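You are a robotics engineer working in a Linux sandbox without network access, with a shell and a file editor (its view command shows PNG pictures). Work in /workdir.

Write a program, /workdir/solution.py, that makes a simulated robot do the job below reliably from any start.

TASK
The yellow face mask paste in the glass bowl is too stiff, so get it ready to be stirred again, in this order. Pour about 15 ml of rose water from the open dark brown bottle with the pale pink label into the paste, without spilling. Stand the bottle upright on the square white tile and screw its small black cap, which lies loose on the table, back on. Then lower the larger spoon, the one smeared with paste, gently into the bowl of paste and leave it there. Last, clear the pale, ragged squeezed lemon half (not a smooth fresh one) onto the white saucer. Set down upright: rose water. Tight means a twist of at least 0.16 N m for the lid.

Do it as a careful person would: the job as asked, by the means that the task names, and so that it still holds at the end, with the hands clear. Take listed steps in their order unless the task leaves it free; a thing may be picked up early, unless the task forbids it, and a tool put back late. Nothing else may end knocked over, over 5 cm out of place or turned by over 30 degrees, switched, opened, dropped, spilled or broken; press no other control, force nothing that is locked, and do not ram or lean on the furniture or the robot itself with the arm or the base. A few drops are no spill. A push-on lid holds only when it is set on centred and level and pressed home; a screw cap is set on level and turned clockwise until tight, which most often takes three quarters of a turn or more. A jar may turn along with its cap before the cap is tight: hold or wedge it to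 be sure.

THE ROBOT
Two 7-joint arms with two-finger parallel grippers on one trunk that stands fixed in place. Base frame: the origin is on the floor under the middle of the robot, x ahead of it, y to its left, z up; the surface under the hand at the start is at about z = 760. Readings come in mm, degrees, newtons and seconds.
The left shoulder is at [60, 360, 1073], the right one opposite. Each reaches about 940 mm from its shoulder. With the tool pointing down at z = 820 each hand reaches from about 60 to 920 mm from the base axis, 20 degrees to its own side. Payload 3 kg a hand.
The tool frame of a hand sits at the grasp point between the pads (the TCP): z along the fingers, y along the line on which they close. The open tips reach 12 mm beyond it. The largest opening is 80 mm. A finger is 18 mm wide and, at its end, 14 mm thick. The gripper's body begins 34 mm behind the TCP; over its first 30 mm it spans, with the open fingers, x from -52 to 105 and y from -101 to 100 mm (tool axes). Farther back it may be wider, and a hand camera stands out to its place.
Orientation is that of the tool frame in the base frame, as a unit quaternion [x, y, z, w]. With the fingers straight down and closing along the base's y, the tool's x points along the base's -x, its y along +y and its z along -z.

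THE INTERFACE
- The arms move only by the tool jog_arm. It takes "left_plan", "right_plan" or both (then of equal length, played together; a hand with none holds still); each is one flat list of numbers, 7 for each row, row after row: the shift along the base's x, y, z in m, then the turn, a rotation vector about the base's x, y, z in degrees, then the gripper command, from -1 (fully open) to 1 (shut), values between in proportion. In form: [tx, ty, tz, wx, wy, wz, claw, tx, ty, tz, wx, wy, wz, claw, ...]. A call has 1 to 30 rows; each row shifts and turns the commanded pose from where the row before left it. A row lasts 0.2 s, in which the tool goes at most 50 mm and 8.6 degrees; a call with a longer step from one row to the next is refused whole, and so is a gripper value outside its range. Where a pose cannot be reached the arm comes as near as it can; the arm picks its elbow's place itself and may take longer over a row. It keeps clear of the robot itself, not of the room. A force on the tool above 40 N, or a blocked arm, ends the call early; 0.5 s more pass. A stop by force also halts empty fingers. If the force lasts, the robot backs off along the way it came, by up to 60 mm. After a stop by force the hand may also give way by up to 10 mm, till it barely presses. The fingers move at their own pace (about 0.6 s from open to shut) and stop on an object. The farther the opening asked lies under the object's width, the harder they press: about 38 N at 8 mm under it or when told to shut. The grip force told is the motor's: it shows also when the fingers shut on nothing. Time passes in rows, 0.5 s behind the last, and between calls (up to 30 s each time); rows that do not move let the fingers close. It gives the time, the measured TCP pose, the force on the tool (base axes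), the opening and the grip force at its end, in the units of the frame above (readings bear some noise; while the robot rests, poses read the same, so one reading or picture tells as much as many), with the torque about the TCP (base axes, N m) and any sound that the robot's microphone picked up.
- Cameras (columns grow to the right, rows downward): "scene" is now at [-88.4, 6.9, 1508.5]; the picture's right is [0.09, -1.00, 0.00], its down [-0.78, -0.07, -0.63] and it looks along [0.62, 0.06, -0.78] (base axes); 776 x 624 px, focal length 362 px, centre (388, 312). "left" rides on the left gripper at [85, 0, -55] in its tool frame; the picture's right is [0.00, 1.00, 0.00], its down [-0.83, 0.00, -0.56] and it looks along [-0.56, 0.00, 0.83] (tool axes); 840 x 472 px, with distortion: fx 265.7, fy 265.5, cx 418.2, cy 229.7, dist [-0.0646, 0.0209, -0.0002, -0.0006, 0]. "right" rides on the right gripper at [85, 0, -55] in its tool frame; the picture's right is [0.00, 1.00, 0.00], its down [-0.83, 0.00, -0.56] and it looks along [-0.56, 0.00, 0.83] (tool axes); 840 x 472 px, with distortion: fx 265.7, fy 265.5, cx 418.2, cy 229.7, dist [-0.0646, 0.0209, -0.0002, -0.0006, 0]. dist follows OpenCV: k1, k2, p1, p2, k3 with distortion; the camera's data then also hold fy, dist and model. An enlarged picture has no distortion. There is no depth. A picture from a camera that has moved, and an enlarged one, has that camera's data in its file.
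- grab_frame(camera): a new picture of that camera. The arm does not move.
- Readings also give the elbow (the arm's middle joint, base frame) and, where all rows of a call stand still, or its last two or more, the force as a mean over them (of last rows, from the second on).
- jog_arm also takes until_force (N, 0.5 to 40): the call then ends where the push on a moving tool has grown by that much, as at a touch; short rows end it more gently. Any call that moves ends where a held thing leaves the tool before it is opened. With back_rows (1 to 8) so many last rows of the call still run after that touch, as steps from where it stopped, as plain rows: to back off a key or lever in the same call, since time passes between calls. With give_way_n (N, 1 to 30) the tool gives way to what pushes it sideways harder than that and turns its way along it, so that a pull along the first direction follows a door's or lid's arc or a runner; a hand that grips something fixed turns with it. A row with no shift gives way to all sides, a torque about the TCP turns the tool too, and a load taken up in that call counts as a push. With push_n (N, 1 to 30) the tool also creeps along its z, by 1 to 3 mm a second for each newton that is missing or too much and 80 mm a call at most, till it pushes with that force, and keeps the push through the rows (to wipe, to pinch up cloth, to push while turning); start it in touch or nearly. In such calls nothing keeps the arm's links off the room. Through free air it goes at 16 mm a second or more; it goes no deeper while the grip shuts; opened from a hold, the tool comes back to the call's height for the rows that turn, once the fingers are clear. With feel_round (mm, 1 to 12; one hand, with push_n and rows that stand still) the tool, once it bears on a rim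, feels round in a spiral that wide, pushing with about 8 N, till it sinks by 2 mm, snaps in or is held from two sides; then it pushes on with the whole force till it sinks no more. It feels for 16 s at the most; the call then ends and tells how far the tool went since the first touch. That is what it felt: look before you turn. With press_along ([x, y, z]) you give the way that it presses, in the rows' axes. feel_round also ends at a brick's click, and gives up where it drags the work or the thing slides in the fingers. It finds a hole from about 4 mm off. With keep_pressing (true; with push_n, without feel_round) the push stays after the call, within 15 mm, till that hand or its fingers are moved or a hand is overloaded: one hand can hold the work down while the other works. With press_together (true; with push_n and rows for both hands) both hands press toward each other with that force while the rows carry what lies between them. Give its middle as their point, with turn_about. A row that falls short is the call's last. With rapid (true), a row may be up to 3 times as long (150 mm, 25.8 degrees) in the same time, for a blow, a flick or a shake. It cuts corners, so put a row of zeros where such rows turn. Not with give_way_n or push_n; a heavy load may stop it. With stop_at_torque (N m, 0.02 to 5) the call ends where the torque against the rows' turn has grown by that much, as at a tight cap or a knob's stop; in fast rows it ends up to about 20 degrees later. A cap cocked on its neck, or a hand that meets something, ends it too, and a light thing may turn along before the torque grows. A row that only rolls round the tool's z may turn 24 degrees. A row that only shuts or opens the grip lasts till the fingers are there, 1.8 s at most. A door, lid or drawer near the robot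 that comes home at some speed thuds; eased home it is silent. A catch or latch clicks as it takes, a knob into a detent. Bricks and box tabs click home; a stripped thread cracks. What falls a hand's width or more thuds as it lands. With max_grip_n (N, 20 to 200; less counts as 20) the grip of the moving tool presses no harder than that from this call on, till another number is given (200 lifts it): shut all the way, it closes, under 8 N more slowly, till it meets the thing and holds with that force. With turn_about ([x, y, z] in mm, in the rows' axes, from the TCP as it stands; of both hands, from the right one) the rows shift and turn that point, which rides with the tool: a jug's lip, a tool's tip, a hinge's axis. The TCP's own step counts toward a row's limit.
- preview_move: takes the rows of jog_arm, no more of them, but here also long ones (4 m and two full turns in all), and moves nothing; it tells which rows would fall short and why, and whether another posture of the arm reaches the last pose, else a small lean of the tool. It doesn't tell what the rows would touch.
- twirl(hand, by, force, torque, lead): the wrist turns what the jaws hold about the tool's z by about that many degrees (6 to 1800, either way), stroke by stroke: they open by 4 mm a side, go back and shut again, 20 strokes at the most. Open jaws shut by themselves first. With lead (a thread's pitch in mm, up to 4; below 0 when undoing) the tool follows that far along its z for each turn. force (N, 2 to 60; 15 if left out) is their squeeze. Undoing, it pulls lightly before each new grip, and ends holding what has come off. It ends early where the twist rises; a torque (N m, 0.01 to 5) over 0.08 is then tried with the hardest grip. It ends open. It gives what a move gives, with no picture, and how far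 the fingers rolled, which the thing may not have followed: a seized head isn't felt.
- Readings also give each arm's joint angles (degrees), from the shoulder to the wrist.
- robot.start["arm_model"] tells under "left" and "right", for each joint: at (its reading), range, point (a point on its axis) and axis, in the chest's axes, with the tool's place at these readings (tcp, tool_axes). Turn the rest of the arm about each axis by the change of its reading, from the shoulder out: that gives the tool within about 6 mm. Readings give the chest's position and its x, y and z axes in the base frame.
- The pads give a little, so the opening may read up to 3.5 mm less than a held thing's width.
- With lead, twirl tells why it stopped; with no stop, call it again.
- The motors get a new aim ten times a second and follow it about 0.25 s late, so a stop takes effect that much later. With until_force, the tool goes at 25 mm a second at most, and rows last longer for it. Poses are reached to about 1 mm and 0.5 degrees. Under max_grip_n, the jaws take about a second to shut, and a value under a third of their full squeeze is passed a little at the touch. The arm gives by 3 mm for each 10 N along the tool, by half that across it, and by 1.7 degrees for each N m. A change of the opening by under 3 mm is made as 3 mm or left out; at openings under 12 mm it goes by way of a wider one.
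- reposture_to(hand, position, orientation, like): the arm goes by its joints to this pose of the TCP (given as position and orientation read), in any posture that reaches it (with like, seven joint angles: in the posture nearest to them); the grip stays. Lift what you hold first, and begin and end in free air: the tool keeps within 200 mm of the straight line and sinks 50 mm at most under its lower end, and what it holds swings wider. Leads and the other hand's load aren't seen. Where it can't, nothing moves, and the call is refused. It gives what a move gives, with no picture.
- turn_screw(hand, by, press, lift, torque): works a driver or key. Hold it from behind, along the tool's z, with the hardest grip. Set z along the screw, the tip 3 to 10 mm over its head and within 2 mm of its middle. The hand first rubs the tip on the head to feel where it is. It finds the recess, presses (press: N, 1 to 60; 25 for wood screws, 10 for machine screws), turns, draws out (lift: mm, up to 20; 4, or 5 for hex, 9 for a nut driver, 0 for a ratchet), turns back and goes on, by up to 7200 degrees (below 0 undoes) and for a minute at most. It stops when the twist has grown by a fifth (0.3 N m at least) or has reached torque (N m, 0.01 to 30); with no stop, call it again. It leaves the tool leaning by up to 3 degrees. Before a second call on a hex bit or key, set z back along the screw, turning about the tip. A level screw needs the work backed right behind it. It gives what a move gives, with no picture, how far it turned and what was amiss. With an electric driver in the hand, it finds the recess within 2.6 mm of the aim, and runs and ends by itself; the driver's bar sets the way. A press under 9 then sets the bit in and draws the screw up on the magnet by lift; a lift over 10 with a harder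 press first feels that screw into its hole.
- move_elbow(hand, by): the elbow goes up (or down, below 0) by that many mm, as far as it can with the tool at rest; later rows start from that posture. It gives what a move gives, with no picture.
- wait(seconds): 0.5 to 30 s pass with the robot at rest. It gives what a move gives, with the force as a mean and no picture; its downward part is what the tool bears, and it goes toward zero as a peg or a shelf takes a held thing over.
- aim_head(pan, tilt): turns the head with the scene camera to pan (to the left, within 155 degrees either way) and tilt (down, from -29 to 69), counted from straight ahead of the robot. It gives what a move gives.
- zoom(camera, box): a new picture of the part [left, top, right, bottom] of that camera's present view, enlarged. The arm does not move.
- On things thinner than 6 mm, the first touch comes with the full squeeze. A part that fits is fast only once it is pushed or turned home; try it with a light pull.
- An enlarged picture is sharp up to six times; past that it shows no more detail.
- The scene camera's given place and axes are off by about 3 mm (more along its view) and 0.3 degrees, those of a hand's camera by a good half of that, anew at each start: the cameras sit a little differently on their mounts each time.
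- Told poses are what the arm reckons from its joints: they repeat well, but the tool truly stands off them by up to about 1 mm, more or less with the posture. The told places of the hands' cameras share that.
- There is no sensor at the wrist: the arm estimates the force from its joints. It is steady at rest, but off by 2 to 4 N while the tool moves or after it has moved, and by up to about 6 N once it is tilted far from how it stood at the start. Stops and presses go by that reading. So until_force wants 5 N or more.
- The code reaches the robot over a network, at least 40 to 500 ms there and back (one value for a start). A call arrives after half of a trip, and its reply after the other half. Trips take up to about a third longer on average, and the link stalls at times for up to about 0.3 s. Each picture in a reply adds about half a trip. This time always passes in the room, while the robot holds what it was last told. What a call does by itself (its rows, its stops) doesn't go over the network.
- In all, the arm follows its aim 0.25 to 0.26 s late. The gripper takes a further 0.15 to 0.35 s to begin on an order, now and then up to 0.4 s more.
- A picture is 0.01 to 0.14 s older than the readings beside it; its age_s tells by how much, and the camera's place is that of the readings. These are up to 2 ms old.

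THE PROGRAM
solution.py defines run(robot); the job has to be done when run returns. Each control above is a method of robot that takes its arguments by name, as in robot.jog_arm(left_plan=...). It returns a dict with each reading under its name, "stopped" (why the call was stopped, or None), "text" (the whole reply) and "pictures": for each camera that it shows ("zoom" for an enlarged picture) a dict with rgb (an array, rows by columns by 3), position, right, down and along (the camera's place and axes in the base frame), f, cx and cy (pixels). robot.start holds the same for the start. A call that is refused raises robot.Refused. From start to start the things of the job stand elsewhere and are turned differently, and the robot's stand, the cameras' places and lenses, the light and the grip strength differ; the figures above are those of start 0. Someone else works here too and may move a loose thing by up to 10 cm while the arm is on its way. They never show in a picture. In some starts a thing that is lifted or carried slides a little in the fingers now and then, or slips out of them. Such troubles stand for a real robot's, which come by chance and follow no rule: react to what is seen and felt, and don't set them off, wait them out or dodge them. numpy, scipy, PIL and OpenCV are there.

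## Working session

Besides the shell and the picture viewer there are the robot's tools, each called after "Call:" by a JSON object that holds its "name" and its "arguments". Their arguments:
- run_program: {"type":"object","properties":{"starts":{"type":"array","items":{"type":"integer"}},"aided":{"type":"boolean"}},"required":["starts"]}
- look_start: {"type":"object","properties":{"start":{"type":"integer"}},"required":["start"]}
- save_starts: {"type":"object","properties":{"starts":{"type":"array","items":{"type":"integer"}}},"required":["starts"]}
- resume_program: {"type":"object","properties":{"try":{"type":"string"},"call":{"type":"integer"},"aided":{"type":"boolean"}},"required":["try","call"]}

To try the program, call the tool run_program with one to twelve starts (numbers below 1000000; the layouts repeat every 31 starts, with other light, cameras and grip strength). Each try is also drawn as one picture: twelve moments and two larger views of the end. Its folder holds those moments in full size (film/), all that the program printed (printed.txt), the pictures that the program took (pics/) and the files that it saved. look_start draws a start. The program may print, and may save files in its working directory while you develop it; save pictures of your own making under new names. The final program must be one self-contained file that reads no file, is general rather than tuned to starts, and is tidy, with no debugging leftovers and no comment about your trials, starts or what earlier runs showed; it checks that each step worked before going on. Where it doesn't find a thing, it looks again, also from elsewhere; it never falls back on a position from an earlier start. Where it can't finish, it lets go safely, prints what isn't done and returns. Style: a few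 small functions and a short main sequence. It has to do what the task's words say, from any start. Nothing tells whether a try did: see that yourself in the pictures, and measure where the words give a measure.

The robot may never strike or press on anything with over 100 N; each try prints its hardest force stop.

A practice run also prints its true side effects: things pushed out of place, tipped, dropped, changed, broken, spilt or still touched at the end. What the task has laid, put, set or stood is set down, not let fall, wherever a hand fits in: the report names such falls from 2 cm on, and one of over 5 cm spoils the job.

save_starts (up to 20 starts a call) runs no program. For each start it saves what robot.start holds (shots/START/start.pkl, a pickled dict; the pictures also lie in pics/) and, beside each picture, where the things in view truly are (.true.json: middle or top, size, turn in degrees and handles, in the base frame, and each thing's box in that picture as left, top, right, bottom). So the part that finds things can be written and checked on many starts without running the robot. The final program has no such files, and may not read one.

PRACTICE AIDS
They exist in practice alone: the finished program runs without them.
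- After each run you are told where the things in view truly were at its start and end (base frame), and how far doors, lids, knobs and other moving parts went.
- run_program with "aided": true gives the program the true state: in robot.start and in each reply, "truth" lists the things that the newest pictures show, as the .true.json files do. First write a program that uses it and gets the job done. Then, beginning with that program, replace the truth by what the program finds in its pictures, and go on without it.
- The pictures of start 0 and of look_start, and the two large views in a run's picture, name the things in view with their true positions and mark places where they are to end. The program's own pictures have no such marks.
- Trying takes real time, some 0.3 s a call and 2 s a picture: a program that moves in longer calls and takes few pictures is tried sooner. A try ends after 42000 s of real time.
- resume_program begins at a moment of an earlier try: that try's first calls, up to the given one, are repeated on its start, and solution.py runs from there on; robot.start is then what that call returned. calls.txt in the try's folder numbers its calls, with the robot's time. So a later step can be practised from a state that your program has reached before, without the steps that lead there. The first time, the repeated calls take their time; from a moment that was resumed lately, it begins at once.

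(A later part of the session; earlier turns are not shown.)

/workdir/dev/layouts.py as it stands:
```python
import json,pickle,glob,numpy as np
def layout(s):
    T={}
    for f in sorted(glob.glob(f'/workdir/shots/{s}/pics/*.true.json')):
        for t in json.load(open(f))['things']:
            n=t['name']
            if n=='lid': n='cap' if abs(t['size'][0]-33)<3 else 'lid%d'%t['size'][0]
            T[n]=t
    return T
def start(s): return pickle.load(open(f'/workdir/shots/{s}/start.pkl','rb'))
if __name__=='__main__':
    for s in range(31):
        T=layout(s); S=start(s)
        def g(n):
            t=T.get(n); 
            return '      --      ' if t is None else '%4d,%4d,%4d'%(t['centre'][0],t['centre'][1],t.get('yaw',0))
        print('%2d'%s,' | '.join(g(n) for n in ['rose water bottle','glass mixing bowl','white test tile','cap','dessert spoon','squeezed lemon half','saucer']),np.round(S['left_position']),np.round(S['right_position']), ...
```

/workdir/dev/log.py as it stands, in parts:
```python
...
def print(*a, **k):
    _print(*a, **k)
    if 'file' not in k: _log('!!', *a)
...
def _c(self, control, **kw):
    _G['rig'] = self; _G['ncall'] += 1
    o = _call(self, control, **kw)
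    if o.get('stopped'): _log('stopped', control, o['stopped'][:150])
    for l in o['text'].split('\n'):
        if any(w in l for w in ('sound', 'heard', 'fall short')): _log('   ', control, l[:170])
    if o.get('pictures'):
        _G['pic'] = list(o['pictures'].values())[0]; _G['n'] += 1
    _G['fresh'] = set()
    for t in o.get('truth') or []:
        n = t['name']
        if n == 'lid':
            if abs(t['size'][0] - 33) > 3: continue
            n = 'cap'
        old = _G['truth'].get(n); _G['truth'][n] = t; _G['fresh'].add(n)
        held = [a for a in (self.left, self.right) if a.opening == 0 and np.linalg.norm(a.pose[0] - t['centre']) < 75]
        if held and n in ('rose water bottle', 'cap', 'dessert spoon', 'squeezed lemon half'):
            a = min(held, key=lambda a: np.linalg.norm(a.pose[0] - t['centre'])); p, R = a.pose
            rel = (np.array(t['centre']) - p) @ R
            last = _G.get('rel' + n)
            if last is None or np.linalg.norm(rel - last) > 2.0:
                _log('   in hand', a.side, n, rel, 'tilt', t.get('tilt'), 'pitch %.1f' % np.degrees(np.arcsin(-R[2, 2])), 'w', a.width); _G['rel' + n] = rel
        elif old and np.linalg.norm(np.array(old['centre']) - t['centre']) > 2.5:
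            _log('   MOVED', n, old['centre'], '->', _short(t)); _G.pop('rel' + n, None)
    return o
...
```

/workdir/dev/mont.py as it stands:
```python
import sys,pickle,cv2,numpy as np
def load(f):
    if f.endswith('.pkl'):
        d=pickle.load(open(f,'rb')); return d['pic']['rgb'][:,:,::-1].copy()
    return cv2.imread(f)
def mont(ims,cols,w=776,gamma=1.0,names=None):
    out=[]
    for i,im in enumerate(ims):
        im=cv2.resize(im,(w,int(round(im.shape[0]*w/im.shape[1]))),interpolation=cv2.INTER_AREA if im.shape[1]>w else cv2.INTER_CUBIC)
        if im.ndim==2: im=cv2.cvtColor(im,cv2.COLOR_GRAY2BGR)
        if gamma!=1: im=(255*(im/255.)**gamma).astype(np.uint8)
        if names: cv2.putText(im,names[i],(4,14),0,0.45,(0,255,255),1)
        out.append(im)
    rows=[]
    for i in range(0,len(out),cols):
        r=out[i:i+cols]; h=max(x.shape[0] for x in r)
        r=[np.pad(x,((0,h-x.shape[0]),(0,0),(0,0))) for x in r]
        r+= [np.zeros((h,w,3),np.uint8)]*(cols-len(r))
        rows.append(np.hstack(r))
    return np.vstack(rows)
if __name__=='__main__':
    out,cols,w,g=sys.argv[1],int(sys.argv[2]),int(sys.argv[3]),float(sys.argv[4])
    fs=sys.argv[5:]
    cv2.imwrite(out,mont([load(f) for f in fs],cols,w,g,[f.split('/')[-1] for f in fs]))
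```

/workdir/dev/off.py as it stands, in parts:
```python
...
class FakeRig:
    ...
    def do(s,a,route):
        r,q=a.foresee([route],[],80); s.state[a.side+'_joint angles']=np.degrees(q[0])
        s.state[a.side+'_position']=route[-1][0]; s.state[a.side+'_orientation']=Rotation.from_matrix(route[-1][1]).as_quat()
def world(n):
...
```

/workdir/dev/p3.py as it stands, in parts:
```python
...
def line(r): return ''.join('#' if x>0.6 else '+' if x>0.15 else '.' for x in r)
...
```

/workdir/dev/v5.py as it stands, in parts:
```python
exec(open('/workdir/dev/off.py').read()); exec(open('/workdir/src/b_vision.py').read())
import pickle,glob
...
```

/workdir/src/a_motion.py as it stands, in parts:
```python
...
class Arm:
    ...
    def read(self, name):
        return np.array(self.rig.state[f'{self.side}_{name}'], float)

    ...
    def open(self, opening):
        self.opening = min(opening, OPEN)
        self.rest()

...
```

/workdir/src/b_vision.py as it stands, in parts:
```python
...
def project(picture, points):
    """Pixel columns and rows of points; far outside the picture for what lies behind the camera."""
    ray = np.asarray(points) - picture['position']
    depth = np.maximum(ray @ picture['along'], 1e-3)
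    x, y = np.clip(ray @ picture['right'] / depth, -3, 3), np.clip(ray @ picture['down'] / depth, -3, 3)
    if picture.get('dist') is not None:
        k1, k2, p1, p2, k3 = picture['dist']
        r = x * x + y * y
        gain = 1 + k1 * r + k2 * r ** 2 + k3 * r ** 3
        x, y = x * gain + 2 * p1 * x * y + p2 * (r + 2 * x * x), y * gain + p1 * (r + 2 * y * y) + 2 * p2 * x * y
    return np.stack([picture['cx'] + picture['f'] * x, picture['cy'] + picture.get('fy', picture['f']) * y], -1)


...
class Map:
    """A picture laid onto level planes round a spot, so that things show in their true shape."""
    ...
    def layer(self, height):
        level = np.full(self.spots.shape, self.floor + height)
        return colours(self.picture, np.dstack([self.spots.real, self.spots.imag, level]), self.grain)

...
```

```bash
cd /workdir && cut -c1-210 runs/021_start33/log.txt | head -130
```

```text
   0.0 #0 ==== STEP pour the rose water
   6.4 #5 see bottle scene reach 560 [ 579.4 -247.8] 0.88 err [10.4  0.2] 
   6.4 #6 see bottle scene reach 25 [ 580.8 -249.9] 0.90 err [11.8 -1.9] 
   6.4 #6 see cap scene reach 560 [396.6 -90.2] 0.61 err [ 6.6 -0.2] 
   6.4 #7 see cap scene reach 25 [395.6 -91.1] 0.81 err [ 5.6 -1.1] 
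   6.4 #7 see bowl scene reach 560 [827.6 -67.6] 0.76 err [11.6  3.4] 
   6.4 #8 see bowl scene reach 25 [826.8 -68.3] 0.85 err [10.8  2.7] 
   6.4 #8 see empty bowl scene reach 560 [580.  379.7] 0.53 err [5.  4.7] 
   6.4 #9 see empty bowl scene reach 25 [579.9 378.3] 0.65 err [4.9 3.3] 
   6.4 #9 see tile scene reach 560 [ 520.  -106.5] 0.94 err [ 8.  -0.5] 
   6.4 #10 see tile scene reach 25 [ 519.3 -106.8] 0.96 err [ 7.3 -0.8] 
   6.4 #10 see saucer scene reach 560 [782.7 179.5] 0.93 err [6.7 3.5] 
   6.4 #11 see saucer scene reach 25 [781.9 178.9] 0.97 err [5.9 2.9] 
   6.4 #11 see spoon scene reach 560 [387.   67.5] 0.85 err [7.5 0.9] dyaw 3 
   6.4 #12 see spoon scene reach 25 [386.8  67.1] 0.87 err [7.3 0.5] dyaw 3 
   6.4 #12 see lemon scene reach 560 [575.1  26.7] 0.96 err [7.1 1.7] 
   6.4 #13 see lemon scene reach 25 [574.4  26.5] 0.92 err [6.4 1.5] 
   6.4 #16 choose 24 right rating 1.00 cost 0.00 yaw 70 pitch 22 0.1s
  22.7 #17    MOVED fresh lemon half [735.0, -455.0, 774.0] -> [756.0, -545.0, 773.0] yaw None tilt None z None
  22.7 #18    MOVED fresh lemon half [756.0, -545.0, 773.0] -> [735.0, -455.0, 774.0] yaw None tilt None z None
  22.7 #18    MOVED fresh lemon half [735.0, -455.0, 774.0] -> [756.0, -545.0, 773.0] yaw None tilt None z None
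  22.7 #18 see bottle right reach 25 [ 571.7 -256.3] 0.63 err [ 2.7 -8.3] 
  25.1 #19    MOVED fresh lemon half [756.0, -545.0, 773.0] -> [735.0, -455.0, 774.0] yaw None tilt None z None
  25.1 #19    MOVED fresh lemon half [735.0, -455.0, 774.0] -> [756.0, -545.0, 773.0] yaw None tilt None z None
  25.1 #20    MOVED fresh lemon half [756.0, -545.0, 773.0] -> [735.0, -455.0, 774.0] yaw None tilt None z None
  25.1 #20    MOVED fresh lemon half [735.0, -455.0, 774.0] -> [756.0, -545.0, 773.0] yaw None tilt None z None
  25.1 #20 see bottle right reach 25 [ 574.6 -245.9] 0.94 err [5.6 2.1] 
  27.8 #21    MOVED fresh lemon half [756.0, -545.0, 773.0] -> [735.0, -455.0, 774.0] yaw None tilt None z None
  27.8 #21    MOVED fresh lemon half [735.0, -455.0, 774.0] -> [756.0, -545.0, 773.0] yaw None tilt None z None
  27.8 #22    MOVED fresh lemon half [756.0, -545.0, 773.0] -> [735.0, -455.0, 774.0] yaw None tilt None z None
  27.8 #22    MOVED fresh lemon half [735.0, -455.0, 774.0] -> [756.0, -545.0, 773.0] yaw None tilt None z None
  27.8 #22 ring (11.5, 13.55) [ 573.7 -248.1  863.7] 0.73 guess [ 574.3 -246.1  863.2] true [569.0, -248.0, 811.0] yaw 38.0 tilt 0 z [760.0, 863.0]
  30.2 #23    MOVED fresh lemon half [756.0, -545.0, 773.0] -> [735.0, -455.0, 774.0] yaw None tilt None z None
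  30.2 #23    MOVED fresh lemon half [735.0, -455.0, 774.0] -> [756.0, -545.0, 773.0] yaw None tilt None z None
  31.4 #24 stopped jog_arm stopped in row 1 (right hand): the force on the tool passed its limit at 40 N (the readings are from after the stop); the commanded pose is now the me
  31.4 #24    in hand right rose water bottle [ 0.4 -0.4 -2. ] tilt 1 pitch 22.0 w 42.6
  31.4 #24    MOVED fresh lemon half [756.0, -545.0, 773.0] -> [735.0, -455.0, 774.0] yaw None tilt None z None
  31.4 #24    MOVED fresh lemon half [735.0, -455.0, 774.0] -> [756.0, -545.0, 773.0] yaw None tilt None z None
  31.4 #24 shut right 42.6 26.0
  33.1 #25    in hand right rose water bottle [-1.4 -0.7 -2.9] tilt 1 pitch 22.2 w 42.9
  33.1 #25    MOVED fresh lemon half [756.0, -545.0, 773.0] -> [735.0, -455.0, 774.0] yaw None tilt None z None
  33.1 #25    MOVED fresh lemon half [735.0, -455.0, 774.0] -> [756.0, -545.0, 773.0] yaw None tilt None z None
  34.8 #26    MOVED fresh lemon half [756.0, -545.0, 773.0] -> [735.0, -455.0, 774.0] yaw None tilt None z None
  34.8 #26    MOVED fresh lemon half [735.0, -455.0, 774.0] -> [756.0, -545.0, 773.0] yaw None tilt None z None
  34.8 #27    MOVED fresh lemon half [756.0, -545.0, 773.0] -> [735.0, -455.0, 774.0] yaw None tilt None z None
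  34.8 #27    MOVED fresh lemon half [735.0, -455.0, 774.0] -> [756.0, -545.0, 773.0] yaw None tilt None z None
  34.8 #27 ring (11.5, 13.55) [ 577.1 -251.3  923.4] 0.80 guess [ 574.  -247.2  924. ] true [573.0, -250.0, 871.0] yaw 36.0 tilt 1 z [819.0, 923.0]
  34.8 #28    MOVED fresh lemon half [756.0, -545.0, 773.0] -> [735.0, -455.0, 774.0] yaw None tilt None z None
  34.8 #28    MOVED fresh lemon half [735.0, -455.0, 774.0] -> [756.0, -545.0, 773.0] yaw None tilt None z None
  34.8 #28 DEPTH 46.2
  34.8 #29    MOVED fresh lemon half [756.0, -545.0, 773.0] -> [735.0, -455.0, 774.0] yaw None tilt None z None
  34.8 #29    MOVED fresh lemon half [735.0, -455.0, 774.0] -> [756.0, -545.0, 773.0] yaw None tilt None z None
  34.8 #29 choose 7 left rating 1.00 cost 0.13 yaw 115 pitch 90 0.1s
  40.5 #30    MOVED fresh lemon half [756.0, -545.0, 773.0] -> [735.0, -455.0, 774.0] yaw None tilt None z None
  40.5 #30    MOVED fresh lemon half [735.0, -455.0, 774.0] -> [756.0, -545.0, 773.0] yaw None tilt None z None
  40.5 #31    MOVED fresh lemon half [756.0, -545.0, 773.0] -> [735.0, -455.0, 774.0] yaw None tilt None z None
  40.5 #31    MOVED fresh lemon half [735.0, -455.0, 774.0] -> [756.0, -545.0, 773.0] yaw None tilt None z None
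  40.5 #31 see bowl left reach 25 [813.7 -69.4] 0.86 err [-2.3  1.6] 
  40.5 #32    MOVED fresh lemon half [756.0, -545.0, 773.0] -> [735.0, -455.0, 774.0] yaw None tilt None z None
  40.5 #32    MOVED fresh lemon half [735.0, -455.0, 774.0] -> [756.0, -545.0, 773.0] yaw None tilt None z None
  40.5 #32 choose 72 right rating 0.35 cost 0.02 yaw 80 pitch 22 0.6s
  45.4 #33    MOVED fresh lemon half [756.0, -545.0, 773.0] -> [735.0, -455.0, 774.0] yaw None tilt None z None
  45.4 #34 see bowl left reach 25 [813.7 -69.3] 0.68 err [-2.3  1.7] 
  47.4 #35    MOVED fresh lemon half [735.0, -455.0, 774.0] -> [756.0, -545.0, 773.0] yaw None tilt None z None
  47.4 #36    MOVED fresh lemon half [756.0, -545.0, 773.0] -> [735.0, -455.0, 774.0] yaw None tilt None z None
  47.4 #36    MOVED fresh lemon half [735.0, -455.0, 774.0] -> [756.0, -545.0, 773.0] yaw None tilt None z None
  47.4 #36 see bowl left reach 25 [813.8 -69.4] 0.85 err [-2.2  1.6] 
  49.4 #37    MOVED fresh lemon half [756.0, -545.0, 773.0] -> [735.0, -455.0, 774.0] yaw None tilt None z None
  49.4 #37    MOVED fresh lemon half [735.0, -455.0, 774.0] -> [756.0, -545.0, 773.0] yaw None tilt None z None
  49.4 #38    MOVED fresh lemon half [756.0, -545.0, 773.0] -> [735.0, -455.0, 774.0] yaw None tilt None z None
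  49.4 #38    MOVED fresh lemon half [735.0, -455.0, 774.0] -> [756.0, -545.0, 773.0] yaw None tilt None z None
  49.4 #38 see bowl left reach 25 [813.5 -69.5] 0.83 err [-2.5  1.5] 
  51.3 #39    MOVED fresh lemon half [756.0, -545.0, 773.0] -> [735.0, -455.0, 774.0] yaw None tilt None z None
  51.3 #39    MOVED fresh lemon half [735.0, -455.0, 774.0] -> [756.0, -545.0, 773.0] yaw None tilt None z None
  54.3 #40    MOVED fresh lemon half [756.0, -545.0, 773.0] -> [735.0, -455.0, 774.0] yaw None tilt None z None
  54.3 #40    MOVED fresh lemon half [735.0, -455.0, 774.0] -> [756.0, -545.0, 773.0] yaw None tilt None z None
  59.0 #41    MOVED fresh lemon half [756.0, -545.0, 773.0] -> [735.0, -455.0, 774.0] yaw None tilt None z None
  59.0 #41    MOVED fresh lemon half [735.0, -455.0, 774.0] -> [756.0, -545.0, 773.0] yaw None tilt None z None
  64.1 #42    MOVED fresh lemon half [756.0, -545.0, 773.0] -> [735.0, -455.0, 774.0] yaw None tilt None z None
  64.1 #42 tilt_bottle ANGLE 80.0 mouth [ 47.6   3.9 -22.1]
  65.8 #44 ring (11.5, 13.55) [807.6 -98.  927.6] 0.76 guess [804.  -94.9 928.5] true [803.0, -98.0, 875.0] yaw 46.0 tilt 0 z [824.0, 927.0]
  65.8 #45 DEPTH 57.2
  65.8 #46 choose 7 left rating 1.00 cost 0.12 yaw 114 pitch 90 0.0s
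  69.4 #48 see bowl left reach 25 [813.8 -68.7] 0.68 err [-2.2  2.3] 
  69.4 #49 choose 72 right rating 0.30 cost 0.00 yaw 80 pitch 22 0.6s
  73.3 #51 see bowl left reach 25 [813.7 -68.6] 0.68 err [-2.3  2.4] 
  75.3 #52    MOVED fresh lemon half [735.0, -455.0, 774.0] -> [756.0, -545.0, 773.0] yaw None tilt None z None
  75.3 #53    MOVED fresh lemon half [756.0, -545.0, 773.0] -> [735.0, -455.0, 774.0] yaw None tilt None z None
  75.3 #53    MOVED fresh lemon half [735.0, -455.0, 774.0] -> [756.0, -545.0, 773.0] yaw None tilt None z None
  75.3 #53 see bowl left reach 25 [813.5 -69. ] 0.85 err [-2.5  2. ] 
  77.4 #54    MOVED fresh lemon half [756.0, -545.0, 773.0] -> [735.0, -455.0, 774.0] yaw None tilt None z None
  77.4 #54    MOVED fresh lemon half [735.0, -455.0, 774.0] -> [756.0, -545.0, 773.0] yaw None tilt None z None
  77.4 #55    MOVED fresh lemon half [756.0, -545.0, 773.0] -> [735.0, -455.0, 774.0] yaw None tilt None z None
  77.4 #55    MOVED fresh lemon half [735.0, -455.0, 774.0] -> [756.0, -545.0, 773.0] yaw None tilt None z None
  77.4 #55 see bowl left reach 25 [813.3 -69.3] 0.83 err [-2.7  1.7] 
  79.4 #56    MOVED fresh lemon half [756.0, -545.0, 773.0] -> [735.0, -455.0, 774.0] yaw None tilt None z None
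  79.4 #56    MOVED fresh lemon half [735.0, -455.0, 774.0] -> [756.0, -545.0, 773.0] yaw None tilt None z None
  82.1 #57    MOVED fresh lemon half [756.0, -545.0, 773.0] -> [735.0, -455.0, 774.0] yaw None tilt None z None
  82.1 #57    MOVED fresh lemon half [735.0, -455.0, 774.0] -> [756.0, -545.0, 773.0] yaw None tilt None z None
  86.8 #58    MOVED fresh lemon half [756.0, -545.0, 773.0] -> [735.0, -455.0, 774.0] yaw None tilt None z None
  86.8 #58    MOVED fresh lemon half [735.0, -455.0, 774.0] -> [756.0, -545.0, 773.0] yaw None tilt None z None
  92.0 #59    MOVED fresh lemon half [756.0, -545.0, 773.0] -> [735.0, -455.0, 774.0] yaw None tilt None z None
  92.0 #59 tilt_bottle ANGLE 81.3 mouth [ 47.3   3.9 -22. ]
  93.7 #61 ring (11.5, 13.55) [807.1 -97.2 928.4] 0.71 guess [803.7 -93.8 929.3] true [803.0, -97.0, 876.0] yaw 47.0 tilt 1 z [824.0, 928.0]
  93.7 #62 DEPTH 58.61
  93.7 #62 ==== done pour the rose water
  93.7 #62 ==== STEP stand the bottle on the tile
  93.7 #63 ring (11.5, 13.55) [807.1 -97.2 928.5] 0.71 guess [803.7 -93.8 929.3] true [803.0, -97.0, 876.0] yaw 47.0 tilt 1 z [824.0, 928.0]
  93.7 #64 choose 7 left rating 1.00 cost 0.01 yaw 87 pitch 90 0.0s
  99.0 #66 see tile left reach 25 [ 510.6 -102.3] 0.96 err [-1.4  3.7] 
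  99.0 #67 choose 24 right rating 1.00 cost 0.00 yaw 70 pitch 22 0.1s
 103.2 #69 see tile left reach 25 [ 511.  -102.1] 0.91 err [-1.   3.9] 
 107.5 #71 stopped jog_arm stopped in row 7 (right hand): the force on the tool changed by as much as was asked; the commanded pose now lies on the row's line, as far along as t
 109.0 #73 ring (11.5, 13.55) [ 511.4 -101.6  866.2] 0.67 guess [507.9 -97.3 871.5] true [507.0, -100.0, 818.0] yaw 37.0 tilt 0 z [767.0, 870.0]
 113.1 #75 release right [ 484.5 -163.   847. ]
 113.1 #76 see tile left reach 25 [ 510.7 -102.2] 0.76 err [-1.3  3.8] 
 113.1 #76 ==== done stand the bottle on the tile
 113.1 #76 ==== STEP screw the cap on
 122.1 #79 see bottle scene reach 560 [ 521.9 -102.9] 0.75 err [14.9 -2.9] 
 122.1 #80 see bottle scene reach 25 [ 522.8 -102.7] 0.75 err [15.8 -2.7] 
 122.1 #80 see cap scene reach 560 [396.7 -90.1] 0.60 err [ 6.7 -0.1] 
 122.1 #81 see cap scene reach 25 [395.6 -91.1] 0.78 err [ 5.6 -1.1] 
 122.1 #81 see bowl scene reach 560 [828.  -67.8] 0.66 err [12.   3.2] 
 122.1 #82 see bowl scene reach 25 [826.9 -68.4] 0.81 err [10.9  2.6] 
 122.1 #82 see empty bowl scene reach 560 [579.9 379.8] 0.55 err [4.9 4.8] 
 122.1 #83 see empty bowl scene reach 25 [579.9 378.3] 0.65 err [4.9 3.3] 
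 122.1 #83 see saucer scene reach 560 [782.6 179.4] 0.93 err [6.6 3.4] 
 122.1 #84 see saucer scene reach 25 [781.9 178.9] 0.97 err [5.9 2.9] 
 122.1 #84 see spoon scene reach 560 [387.1  67.3] 0.85 err [7.6 0.7] dyaw 3 
 122.1 #85 see spoon scene reach 25 [386.8  67.1] 0.87 err [7.3 0.5] dyaw 3 
```

View /workdir/runs/021_start33/film.png

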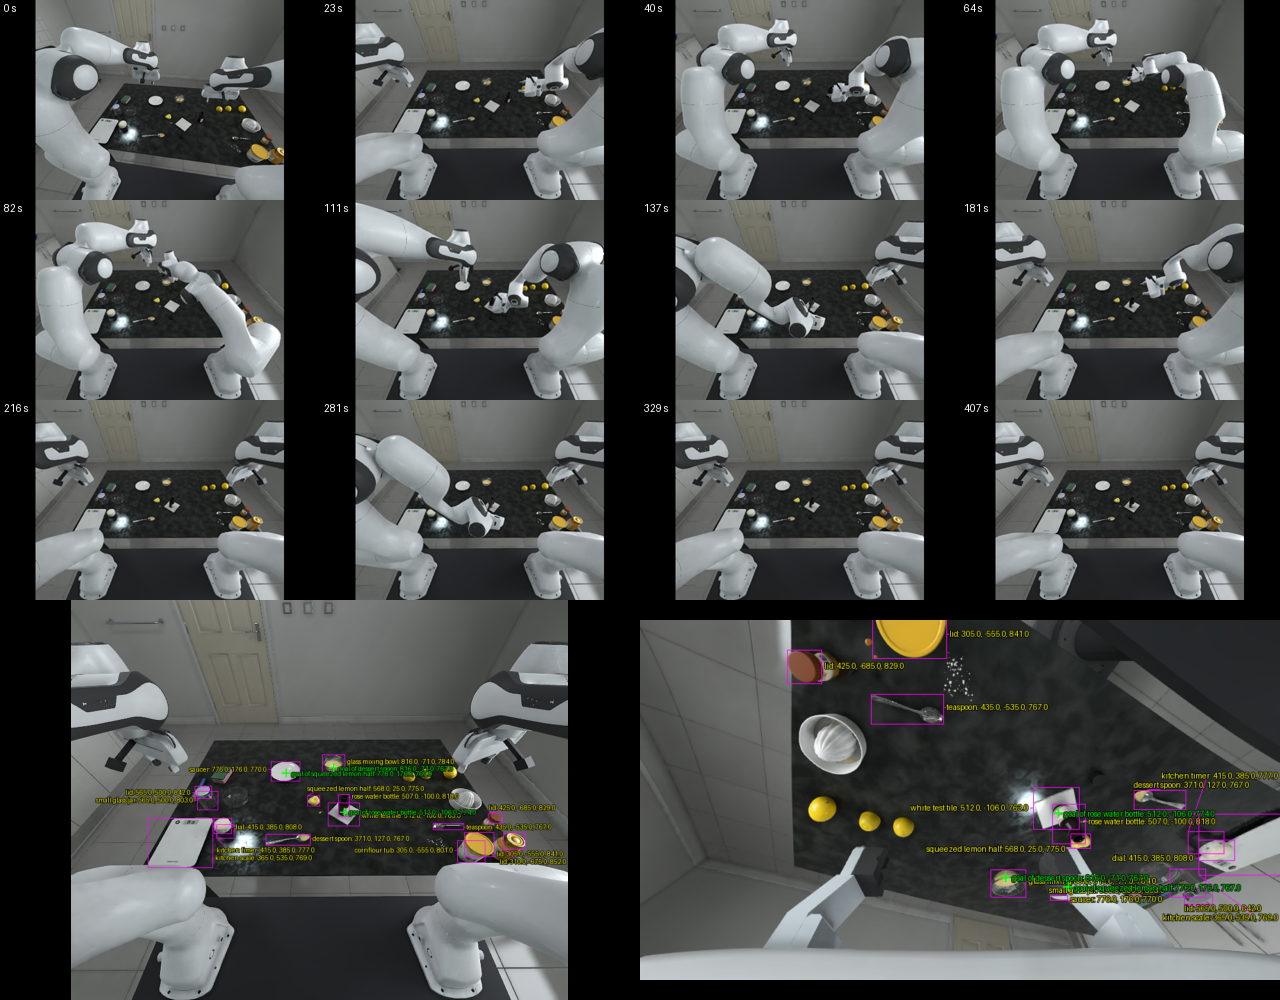

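```bash
cd /workdir && sed -i "s/        old = _G\['truth'\].get(n); _G/        if n == 'fresh lemon half': continue\n        old = _G['truth'].get(n); _G/; s/np.arcsin(-R\[2, 2\])/np.arctan2(-R[2, 2], R[2, 0])/" dev/log.py; for r in 33 31; do grep -v "fresh lemon" runs/021_start$r/log.txt | grep -v "scene reach" | cut -c1-190 | awk -v r=$r 'r==31 || /#(8[6-9]|9[0-9]|10[0-9]|11[0-5]) /' | head -$((r==31?62:24)); echo; done; ls runs/021_start33/*bottle_right*
```

```text
 122.1 #87 choose 26 left rating 0.86 cost 0.08 yaw -20 pitch 40 0.2s
 137.2 #89 see cap left reach 25 [391.6 -88.5] 0.69 err [1.6 1.5] 
 139.5 #91 see cap left reach 25 [391.8 -88.5] 0.63 err [1.8 1.5] 
 143.8 #93    in hand left cap [-6.6 -0.2  3.7] tilt 0 pitch 39.8 w 31.9
 143.8 #93 shut left 31.9 25.9
 151.8 #96 choose 13 right rating 1.00 cost 0.00 yaw 90 pitch 22 0.1s
 157.5 #98 see bottle right reach 25 [ 504.9 -106.8] 0.49 err [-2.1 -6.8] LOW
 157.5 #99 see bottle right reach 130 [ 504.3 -106.1] 0.42 err [-2.7 -6.1] LOW
 157.5 #100 see bottle right reach 25 [ 504.3 -106.7] 0.45 err [-2.7 -6.7] LOW
 157.5 #100 see bottle right reach 130 [513.2 -77.1] 0.17 err [ 6.2 22.9] LOW
 157.5 #101 see bottle right reach 25 [ 506.2 -100.1] 0.43 err [-0.8 -0.1] LOW
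 157.5 #101 see bottle right reach 130 [ 534.3 -111. ] 0.08 err [ 27.3 -11. ] LOW
 157.5 #101 !! Trying to screw the cap on: the bottle is no longer to be seen where it was
 171.5 #105 stopped jog_arm stopped in row 10 (left hand): the force on the tool changed by as much as was asked; the commanded pose now lies on the row's line, as far along as t
 174.6 #107 release left [338.4 -68.8 824.9]
 185.8 #109 ==== STEP screw the cap on

   0.0 #0 ==== STEP pour the rose water
   6.4 #20 choose 7 right rating 1.00 cost 0.02 yaw -85 pitch 90 0.0s
  20.4 #22 see bowl right reach 220 [589.7  57.3] 0.17 err [-192.3  237.3] LOW
  20.4 #23 see bowl right reach 25 [590.4  57.7] 0.17 err [-191.6  237.7] LOW
  20.4 #23 see bowl right reach 220 [616.   42.1] 0.07 err [-166.   222.1] LOW
  20.4 #23 see bowl right reach 220 [  76.2 -483.8] -0.00 err [-705.8 -303.8] LOW
  23.9 #25 choose 7 left rating 1.00 cost 0.02 yaw 85 pitch 90 0.0s
  27.0 #27 see bowl left reach 220 [579.8  84.3] 0.14 err [-202.2  264.3] LOW
  27.0 #28 see bowl left reach 25 [579.2  84.7] 0.06 err [-202.8  264.7] LOW
  27.0 #28 see bowl left reach 220 [618.8  83.3] 0.13 err [-163.2  263.3] LOW
  27.0 #29 see bowl left reach 25 [617.9  84.1] 0.08 err [-164.1  264.1] LOW
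  27.0 #29 see bowl left reach 220 [605.3  56.2] 0.05 err [-176.7  236.2] LOW
  30.8 #31 choose 7 right rating 1.00 cost 0.01 yaw 268 pitch 90 0.0s
  33.8 #33 see bowl right reach 220 [ 781.5 -179.7] 0.78 err [-0.5  0.3] 
  33.8 #34 see bowl right reach 25 [ 781.6 -179.7] 0.81 err [-0.4  0.3] 
  37.3 #36 choose 24 right rating 1.00 cost 0.03 yaw 90 pitch 22 0.2s
  42.9 #38 see bottle right reach 25 [430.7 -94.7] 0.73 err [ 0.7 -0.7] 
  45.1 #40 see bottle right reach 25 [430.9 -93.3] 0.93 err [0.9 0.7] 
  47.5 #42 ring (11.5, 13.55) [431.1 -95.2 863.7] 0.72 guess [429.9 -93.3 863.6] true [430.0, -94.0, 811.0] yaw 88.0 tilt 0 z [760.0, 863.0]
  51.4 #44    in hand right rose water bottle [2.6 0.5 0.3] tilt 0 pitch 22.2 w 42.5
  51.4 #44    in hand right cap [-15.8   8.3  66.2] tilt 0 pitch 22.2 w 42.5
  51.4 #44 shut right 42.5 34.3
  54.7 #47 ring (11.5, 13.55) [432.6 -95.1 924.2] 0.76 guess [431.3 -95.1 923.2] true [431.0, -94.0, 872.0] yaw 88.0 tilt 0 z [820.0, 923.0]
  54.7 #48 DEPTH 60.26
  54.7 #49 choose 7 left rating 0.99 cost 0.08 yaw 107 pitch 90 0.1s
  60.5 #51 see bowl left reach 25 [ 780.2 -181.2] 0.27 err [-1.8 -1.2] LOW
  60.5 #52 see bowl left reach 130 [ 779.6 -181. ] 0.85 err [-2.4 -1. ] 
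  60.5 #53 see bowl left reach 25 [ 779.7 -180.8] 0.54 err [-2.3 -0.8] 
  60.5 #54 choose 72 right rating 0.28 cost 0.02 yaw 100 pitch 22 0.6s
  66.3 #56 see bowl left reach 25 [ 780.  -180.1] 0.51 err [-2.  -0.1] 
  68.2 #58 see bowl left reach 25 [ 780.2 -180.4] 0.51 err [-1.8 -0.4] 
  70.1 #60 see bowl left reach 25 [ 788.4 -166.4] 0.12 err [ 6.4 13.6] LOW
  70.1 #61 see bowl left reach 130 [ 779.5 -181. ] 0.82 err [-2.5 -1. ] 
  70.1 #62 see bowl left reach 25 [ 781.8 -179.1] 0.28 err [-0.2  0.9] LOW
  70.1 #62 see bowl left reach 130 [ 796.2 -155.8] 0.22 err [14.2 24.2] LOW
  70.1 #63 see bowl left reach 25 [ 794.9 -173.4] 0.04 err [12.9  6.6] LOW
  70.1 #63 see bowl left reach 130 [ 756.4 -161. ] 0.12 err [-25.6  19. ] LOW
  70.1 #64 see bowl left reach 25 [ 779.5 -181.1] 0.82 err [-2.5 -1.1] 
  86.5 #68 tilt_bottle ANGLE 89.3 mouth [ 50.1   1.2 -20.4]
  88.1 #70 ring (11.5, 13.55) [ 784.  -210.   927.9] 0.67 guess [ 782.8 -210.3  926.7] true [782.0, -209.0, 876.0] yaw 99.0 tilt 0 z [824.0, 927.0]
  88.1 #71 DEPTH 81.47
  88.1 #71 ==== done pour the rose water
  88.1 #71 ==== STEP stand the bottle on the tile
  88.1 #72 ring (11.5, 13.55) [ 783.9 -209.9  927.8] 0.67 guess [ 782.8 -210.3  926.7] true [782.0, -209.0, 876.0] yaw 99.0 tilt 0 z [824.0, 927.0]
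  88.1 #73 choose 7 left rating 0.96 cost 0.02 yaw 93 pitch 90 0.0s
  92.9 #75 see tile left reach 25 [ 603.  -193.2] 0.94 err [-2.   1.8] 
  92.9 #76 choose 24 right rating 1.00 cost 0.00 yaw 70 pitch 22 0.2s
  96.4 #78 see tile left reach 25 [ 603.2 -193.6] 0.94 err [-1.8  1.4] 
 100.4 #80 stopped jog_arm stopped in row 6 (right hand): the force on the tool changed by as much as was asked; the commanded pose now lies on the row's line, as far along as t
 101.8 #82 ring (11.5, 13.55) [ 603.1 -193.2  870.5] 0.65 guess [ 602.  -193.2  869.6] true [602.0, -192.0, 818.0] yaw 68.0 tilt 0 z [767.0, 870.0]
 105.7 #84 release right [ 577.3 -258.4  844.8]
 105.7 #85 see tile left reach 25 [ 602.8 -193.7] 0.74 err [-2.2  1.3] 
 105.7 #85 ==== done stand the bottle on the tile
 105.7 #85 ==== STEP screw the cap on
 115.3 #100 choose 26 left rating 0.86 cost 0.02 yaw -80 pitch 40 0.2s
 136.9 #102 see cap left reach 25 [440.1 -39.8] 0.67 err [0.1 0.2] 
 139.1 #104 see cap left reach 25 [440.6 -39.5] 0.63 err [0.6 0.5] 
 143.2 #106    in hand left cap [-4.2  0.1  5.2] tilt 0 pitch 39.8 w 32.0
 143.2 #106 shut left 32.0 22.7
 149.9 #109 choose 11 right rating 0.99 cost 0.00 yaw 90 pitch 22 0.1s
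 155.5 #111 see bottle right reach 25 [ 603.8 -199.6] 0.40 err [ 1.8 -7.6] LOW
 155.5 #112 see bottle right reach 130 [ 605.7 -202. ] 0.46 err [  3.7 -10. ] LOW

runs/021_start33/018_bottle_right.pkl
runs/021_start33/020_bottle_right.pkl
runs/021_start33/098_bottle_right.pkl
runs/021_start33/099_bottle_right.pkl
runs/021_start33/100_bottle_right.pkl
runs/021_start33/101_bottle_right.pkl
runs/021_start33/129_bottle_right.pkl
runs/021_start33/130_bottle_right.pkl
runs/021_start33/131_bottle_right.pkl
runs/021_start33/133_bottle_right.pkl
runs/021_start33/137_bottle_right.pkl
runs/021_start33/138_bottle_right.pkl
runs/021_start33/139_bottle_right.pkl
runs/021_start33/140_bottle_right.pkl
runs/021_start33/142_bottle_right.pkl
runs/021_start33/146_bottle_right.pkl
runs/021_start33/147_bottle_right.pkl
runs/021_start33/148_bottle_right.pkl
runs/021_start33/149_bottle_right.pkl
runs/021_start33/177_bottle_right.pkl
runs/021_start33/178_bottle_right.pkl
runs/021_start33/179_bottle_right.pkl
runs/021_start33/180_bottle_right.pkl
runs/021_start33/208_bottle_right.pkl
runs/021_start33/209_bottle_right.pkl
runs/021_start33/210_bottle_right.pkl
runs/021_start33/212_bottle_right.pkl
runs/021_start33/216_bottle_right.pkl
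runs/021_start33/217_bottle_right.pkl
runs/021_start33/218_bottle_right.pkl
runs/021_start33/219_bottle_right.pkl
```

```bash
cd /workdir && python dev/mont.py m1.png 2 700 0.7 runs/020_start33/rhome.pkl runs/020_start35/lhome.pkl $(ls runs/021_start33/*bottle_right* | head -4)
```

```text
(no output)
```

View /workdir/m1.png

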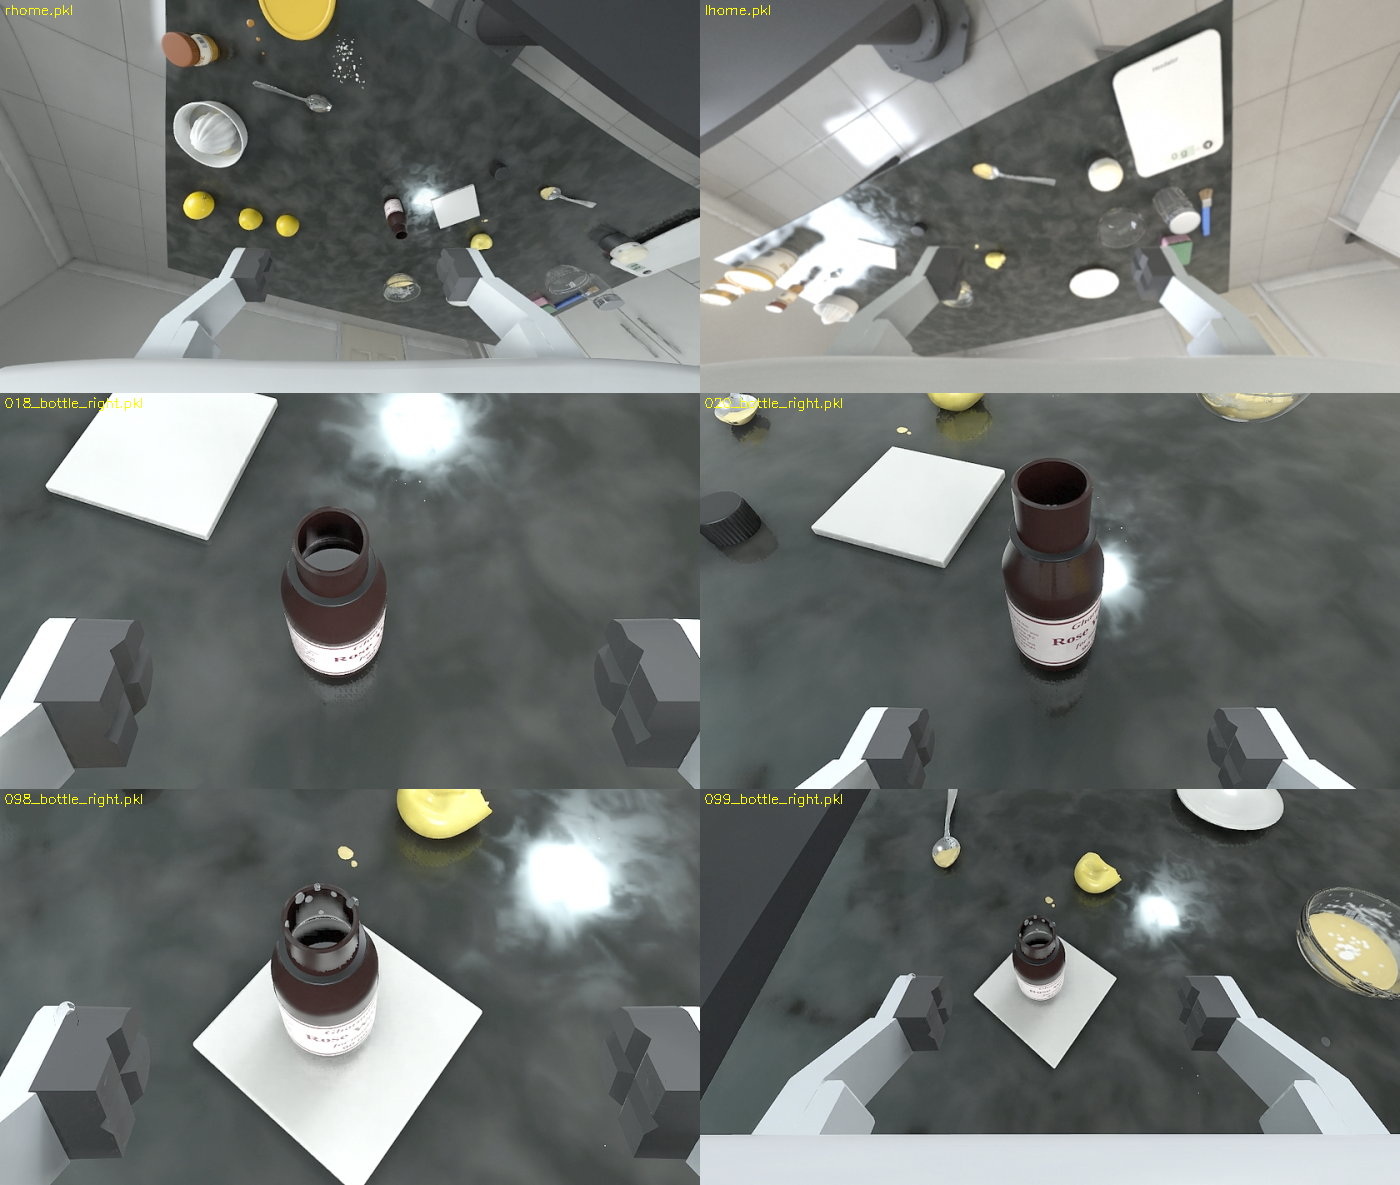

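```bash
cd /workdir && grep "see bowl scene" runs/021_start31/log.txt | head -8 | cut -c1-120; python dev/mont.py m1.png 3 460 1 $(ls runs/021_start31/*bowl_scene* | grep -v empty | head -1) runs/021_start31/0{34,51,52,60,64}_bowl_*.pkl runs/021_start31/0{48,71}_depth.pkl runs/021_start33/062_depth.pkl
```

```text
   6.4 #7 see bowl scene reach 560 [ 786.7 -177. ] 0.74 err [4.7 3. ] 
   6.4 #8 see bowl scene reach 25 [ 761.9 -179.4] 0.13 err [-20.1   0.6] LOW
   6.4 #8 see bowl scene reach 560 [ 755.4 -178.8] 0.31 err [-26.6   1.2] LOW
   6.4 #9 see bowl scene reach 25 [ 762.  -179.1] 0.13 err [-20.    0.9] LOW
   6.4 #9 see bowl scene reach 560 [598.1 106.8] 0.20 err [-183.9  286.8] LOW
   6.4 #10 see bowl scene reach 25 [598.9 105.2] 0.23 err [-183.1  285.2] LOW
 115.3 #90 see bowl scene reach 560 [597.  105.2] 0.17 err [-185.   285.2] LOW
 115.3 #91 see bowl scene reach 25 [598.3 105.5] 0.21 err [-183.7  285.5] LOW
```

View /workdir/m1.png

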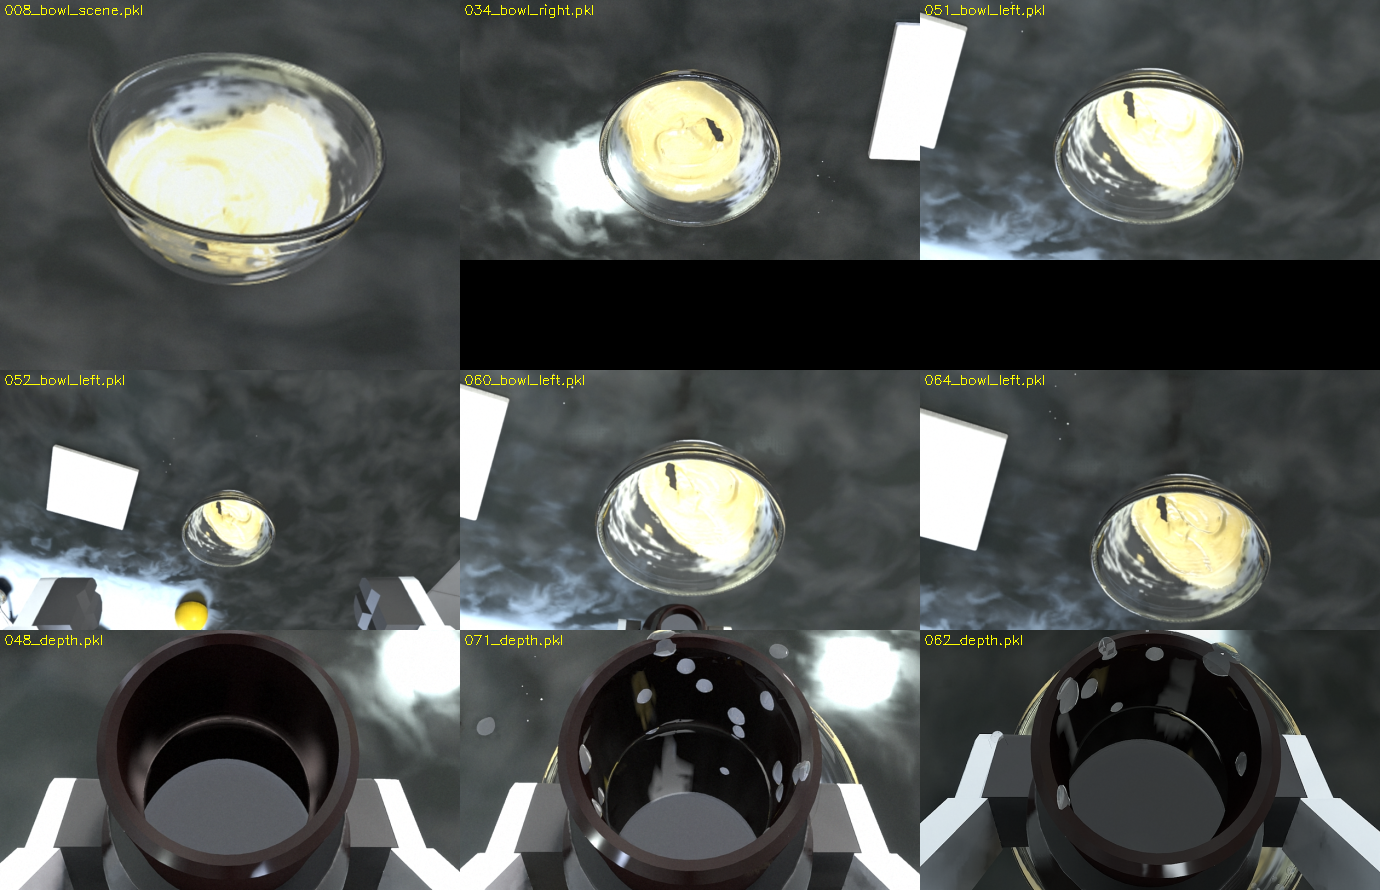

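```bash
cd /workdir && cat > dev/v6.py <<'EOF'
exec(open('/workdir/dev/off.py').read()); exec(open('/workdir/src/b_vision.py').read())
from mont import mont
def toolpic(S,side):
    p=np.array(S[side+'_position']); R=Rotation.from_quat(S[side+'_orientation']).as_matrix()[:,[1,2,0]]
    pic=S['pictures'][side]
    return dict(pic,position=(pic['position']-p)@R,**{a:pic[a]@R for a in('right','down','along')})
if __name__=='__main__':
    ims=[]
    for n in (0,2,5):
        pic=toolpic(start(n),'right'); print(pic['position'],start(n)['right_width'])
        v=Map(pic,np.array([0,0,9.]),75,0.1); im=v.layer(0).transpose(1,0,2)[::-1,:,::-1]; im=np.ascontiguousarray(im[550:1100]).astype(np.uint8)
        im=(255*(im/255.)**0.6).astype(np.uint8)
        for k in range(-70,71,10): cv2.line(im,(750+10*k,0),(750+10*k,12),(0,255,255)); cv2.putText(im,str(k),(740+10*k,25),0,.4,(0,255,255))
        for k in range(-30,20,10): cv2.line(im,(700,200-10*k),(800,200-10*k),(0,255,255)); cv2.putText(im,str(k),(805,204-10*k),0,.4,(0,255,255))
        ims.append(im[:430])
    cv2.imwrite('m1.png',np.vstack(ims))
EOF
python dev/v6.py
```

```text
[  0.8 -55.   85.2] 79.9
[  0.8 -54.9  85.3] 80.0
[  1.1 -55.6  85.5] 79.9
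```

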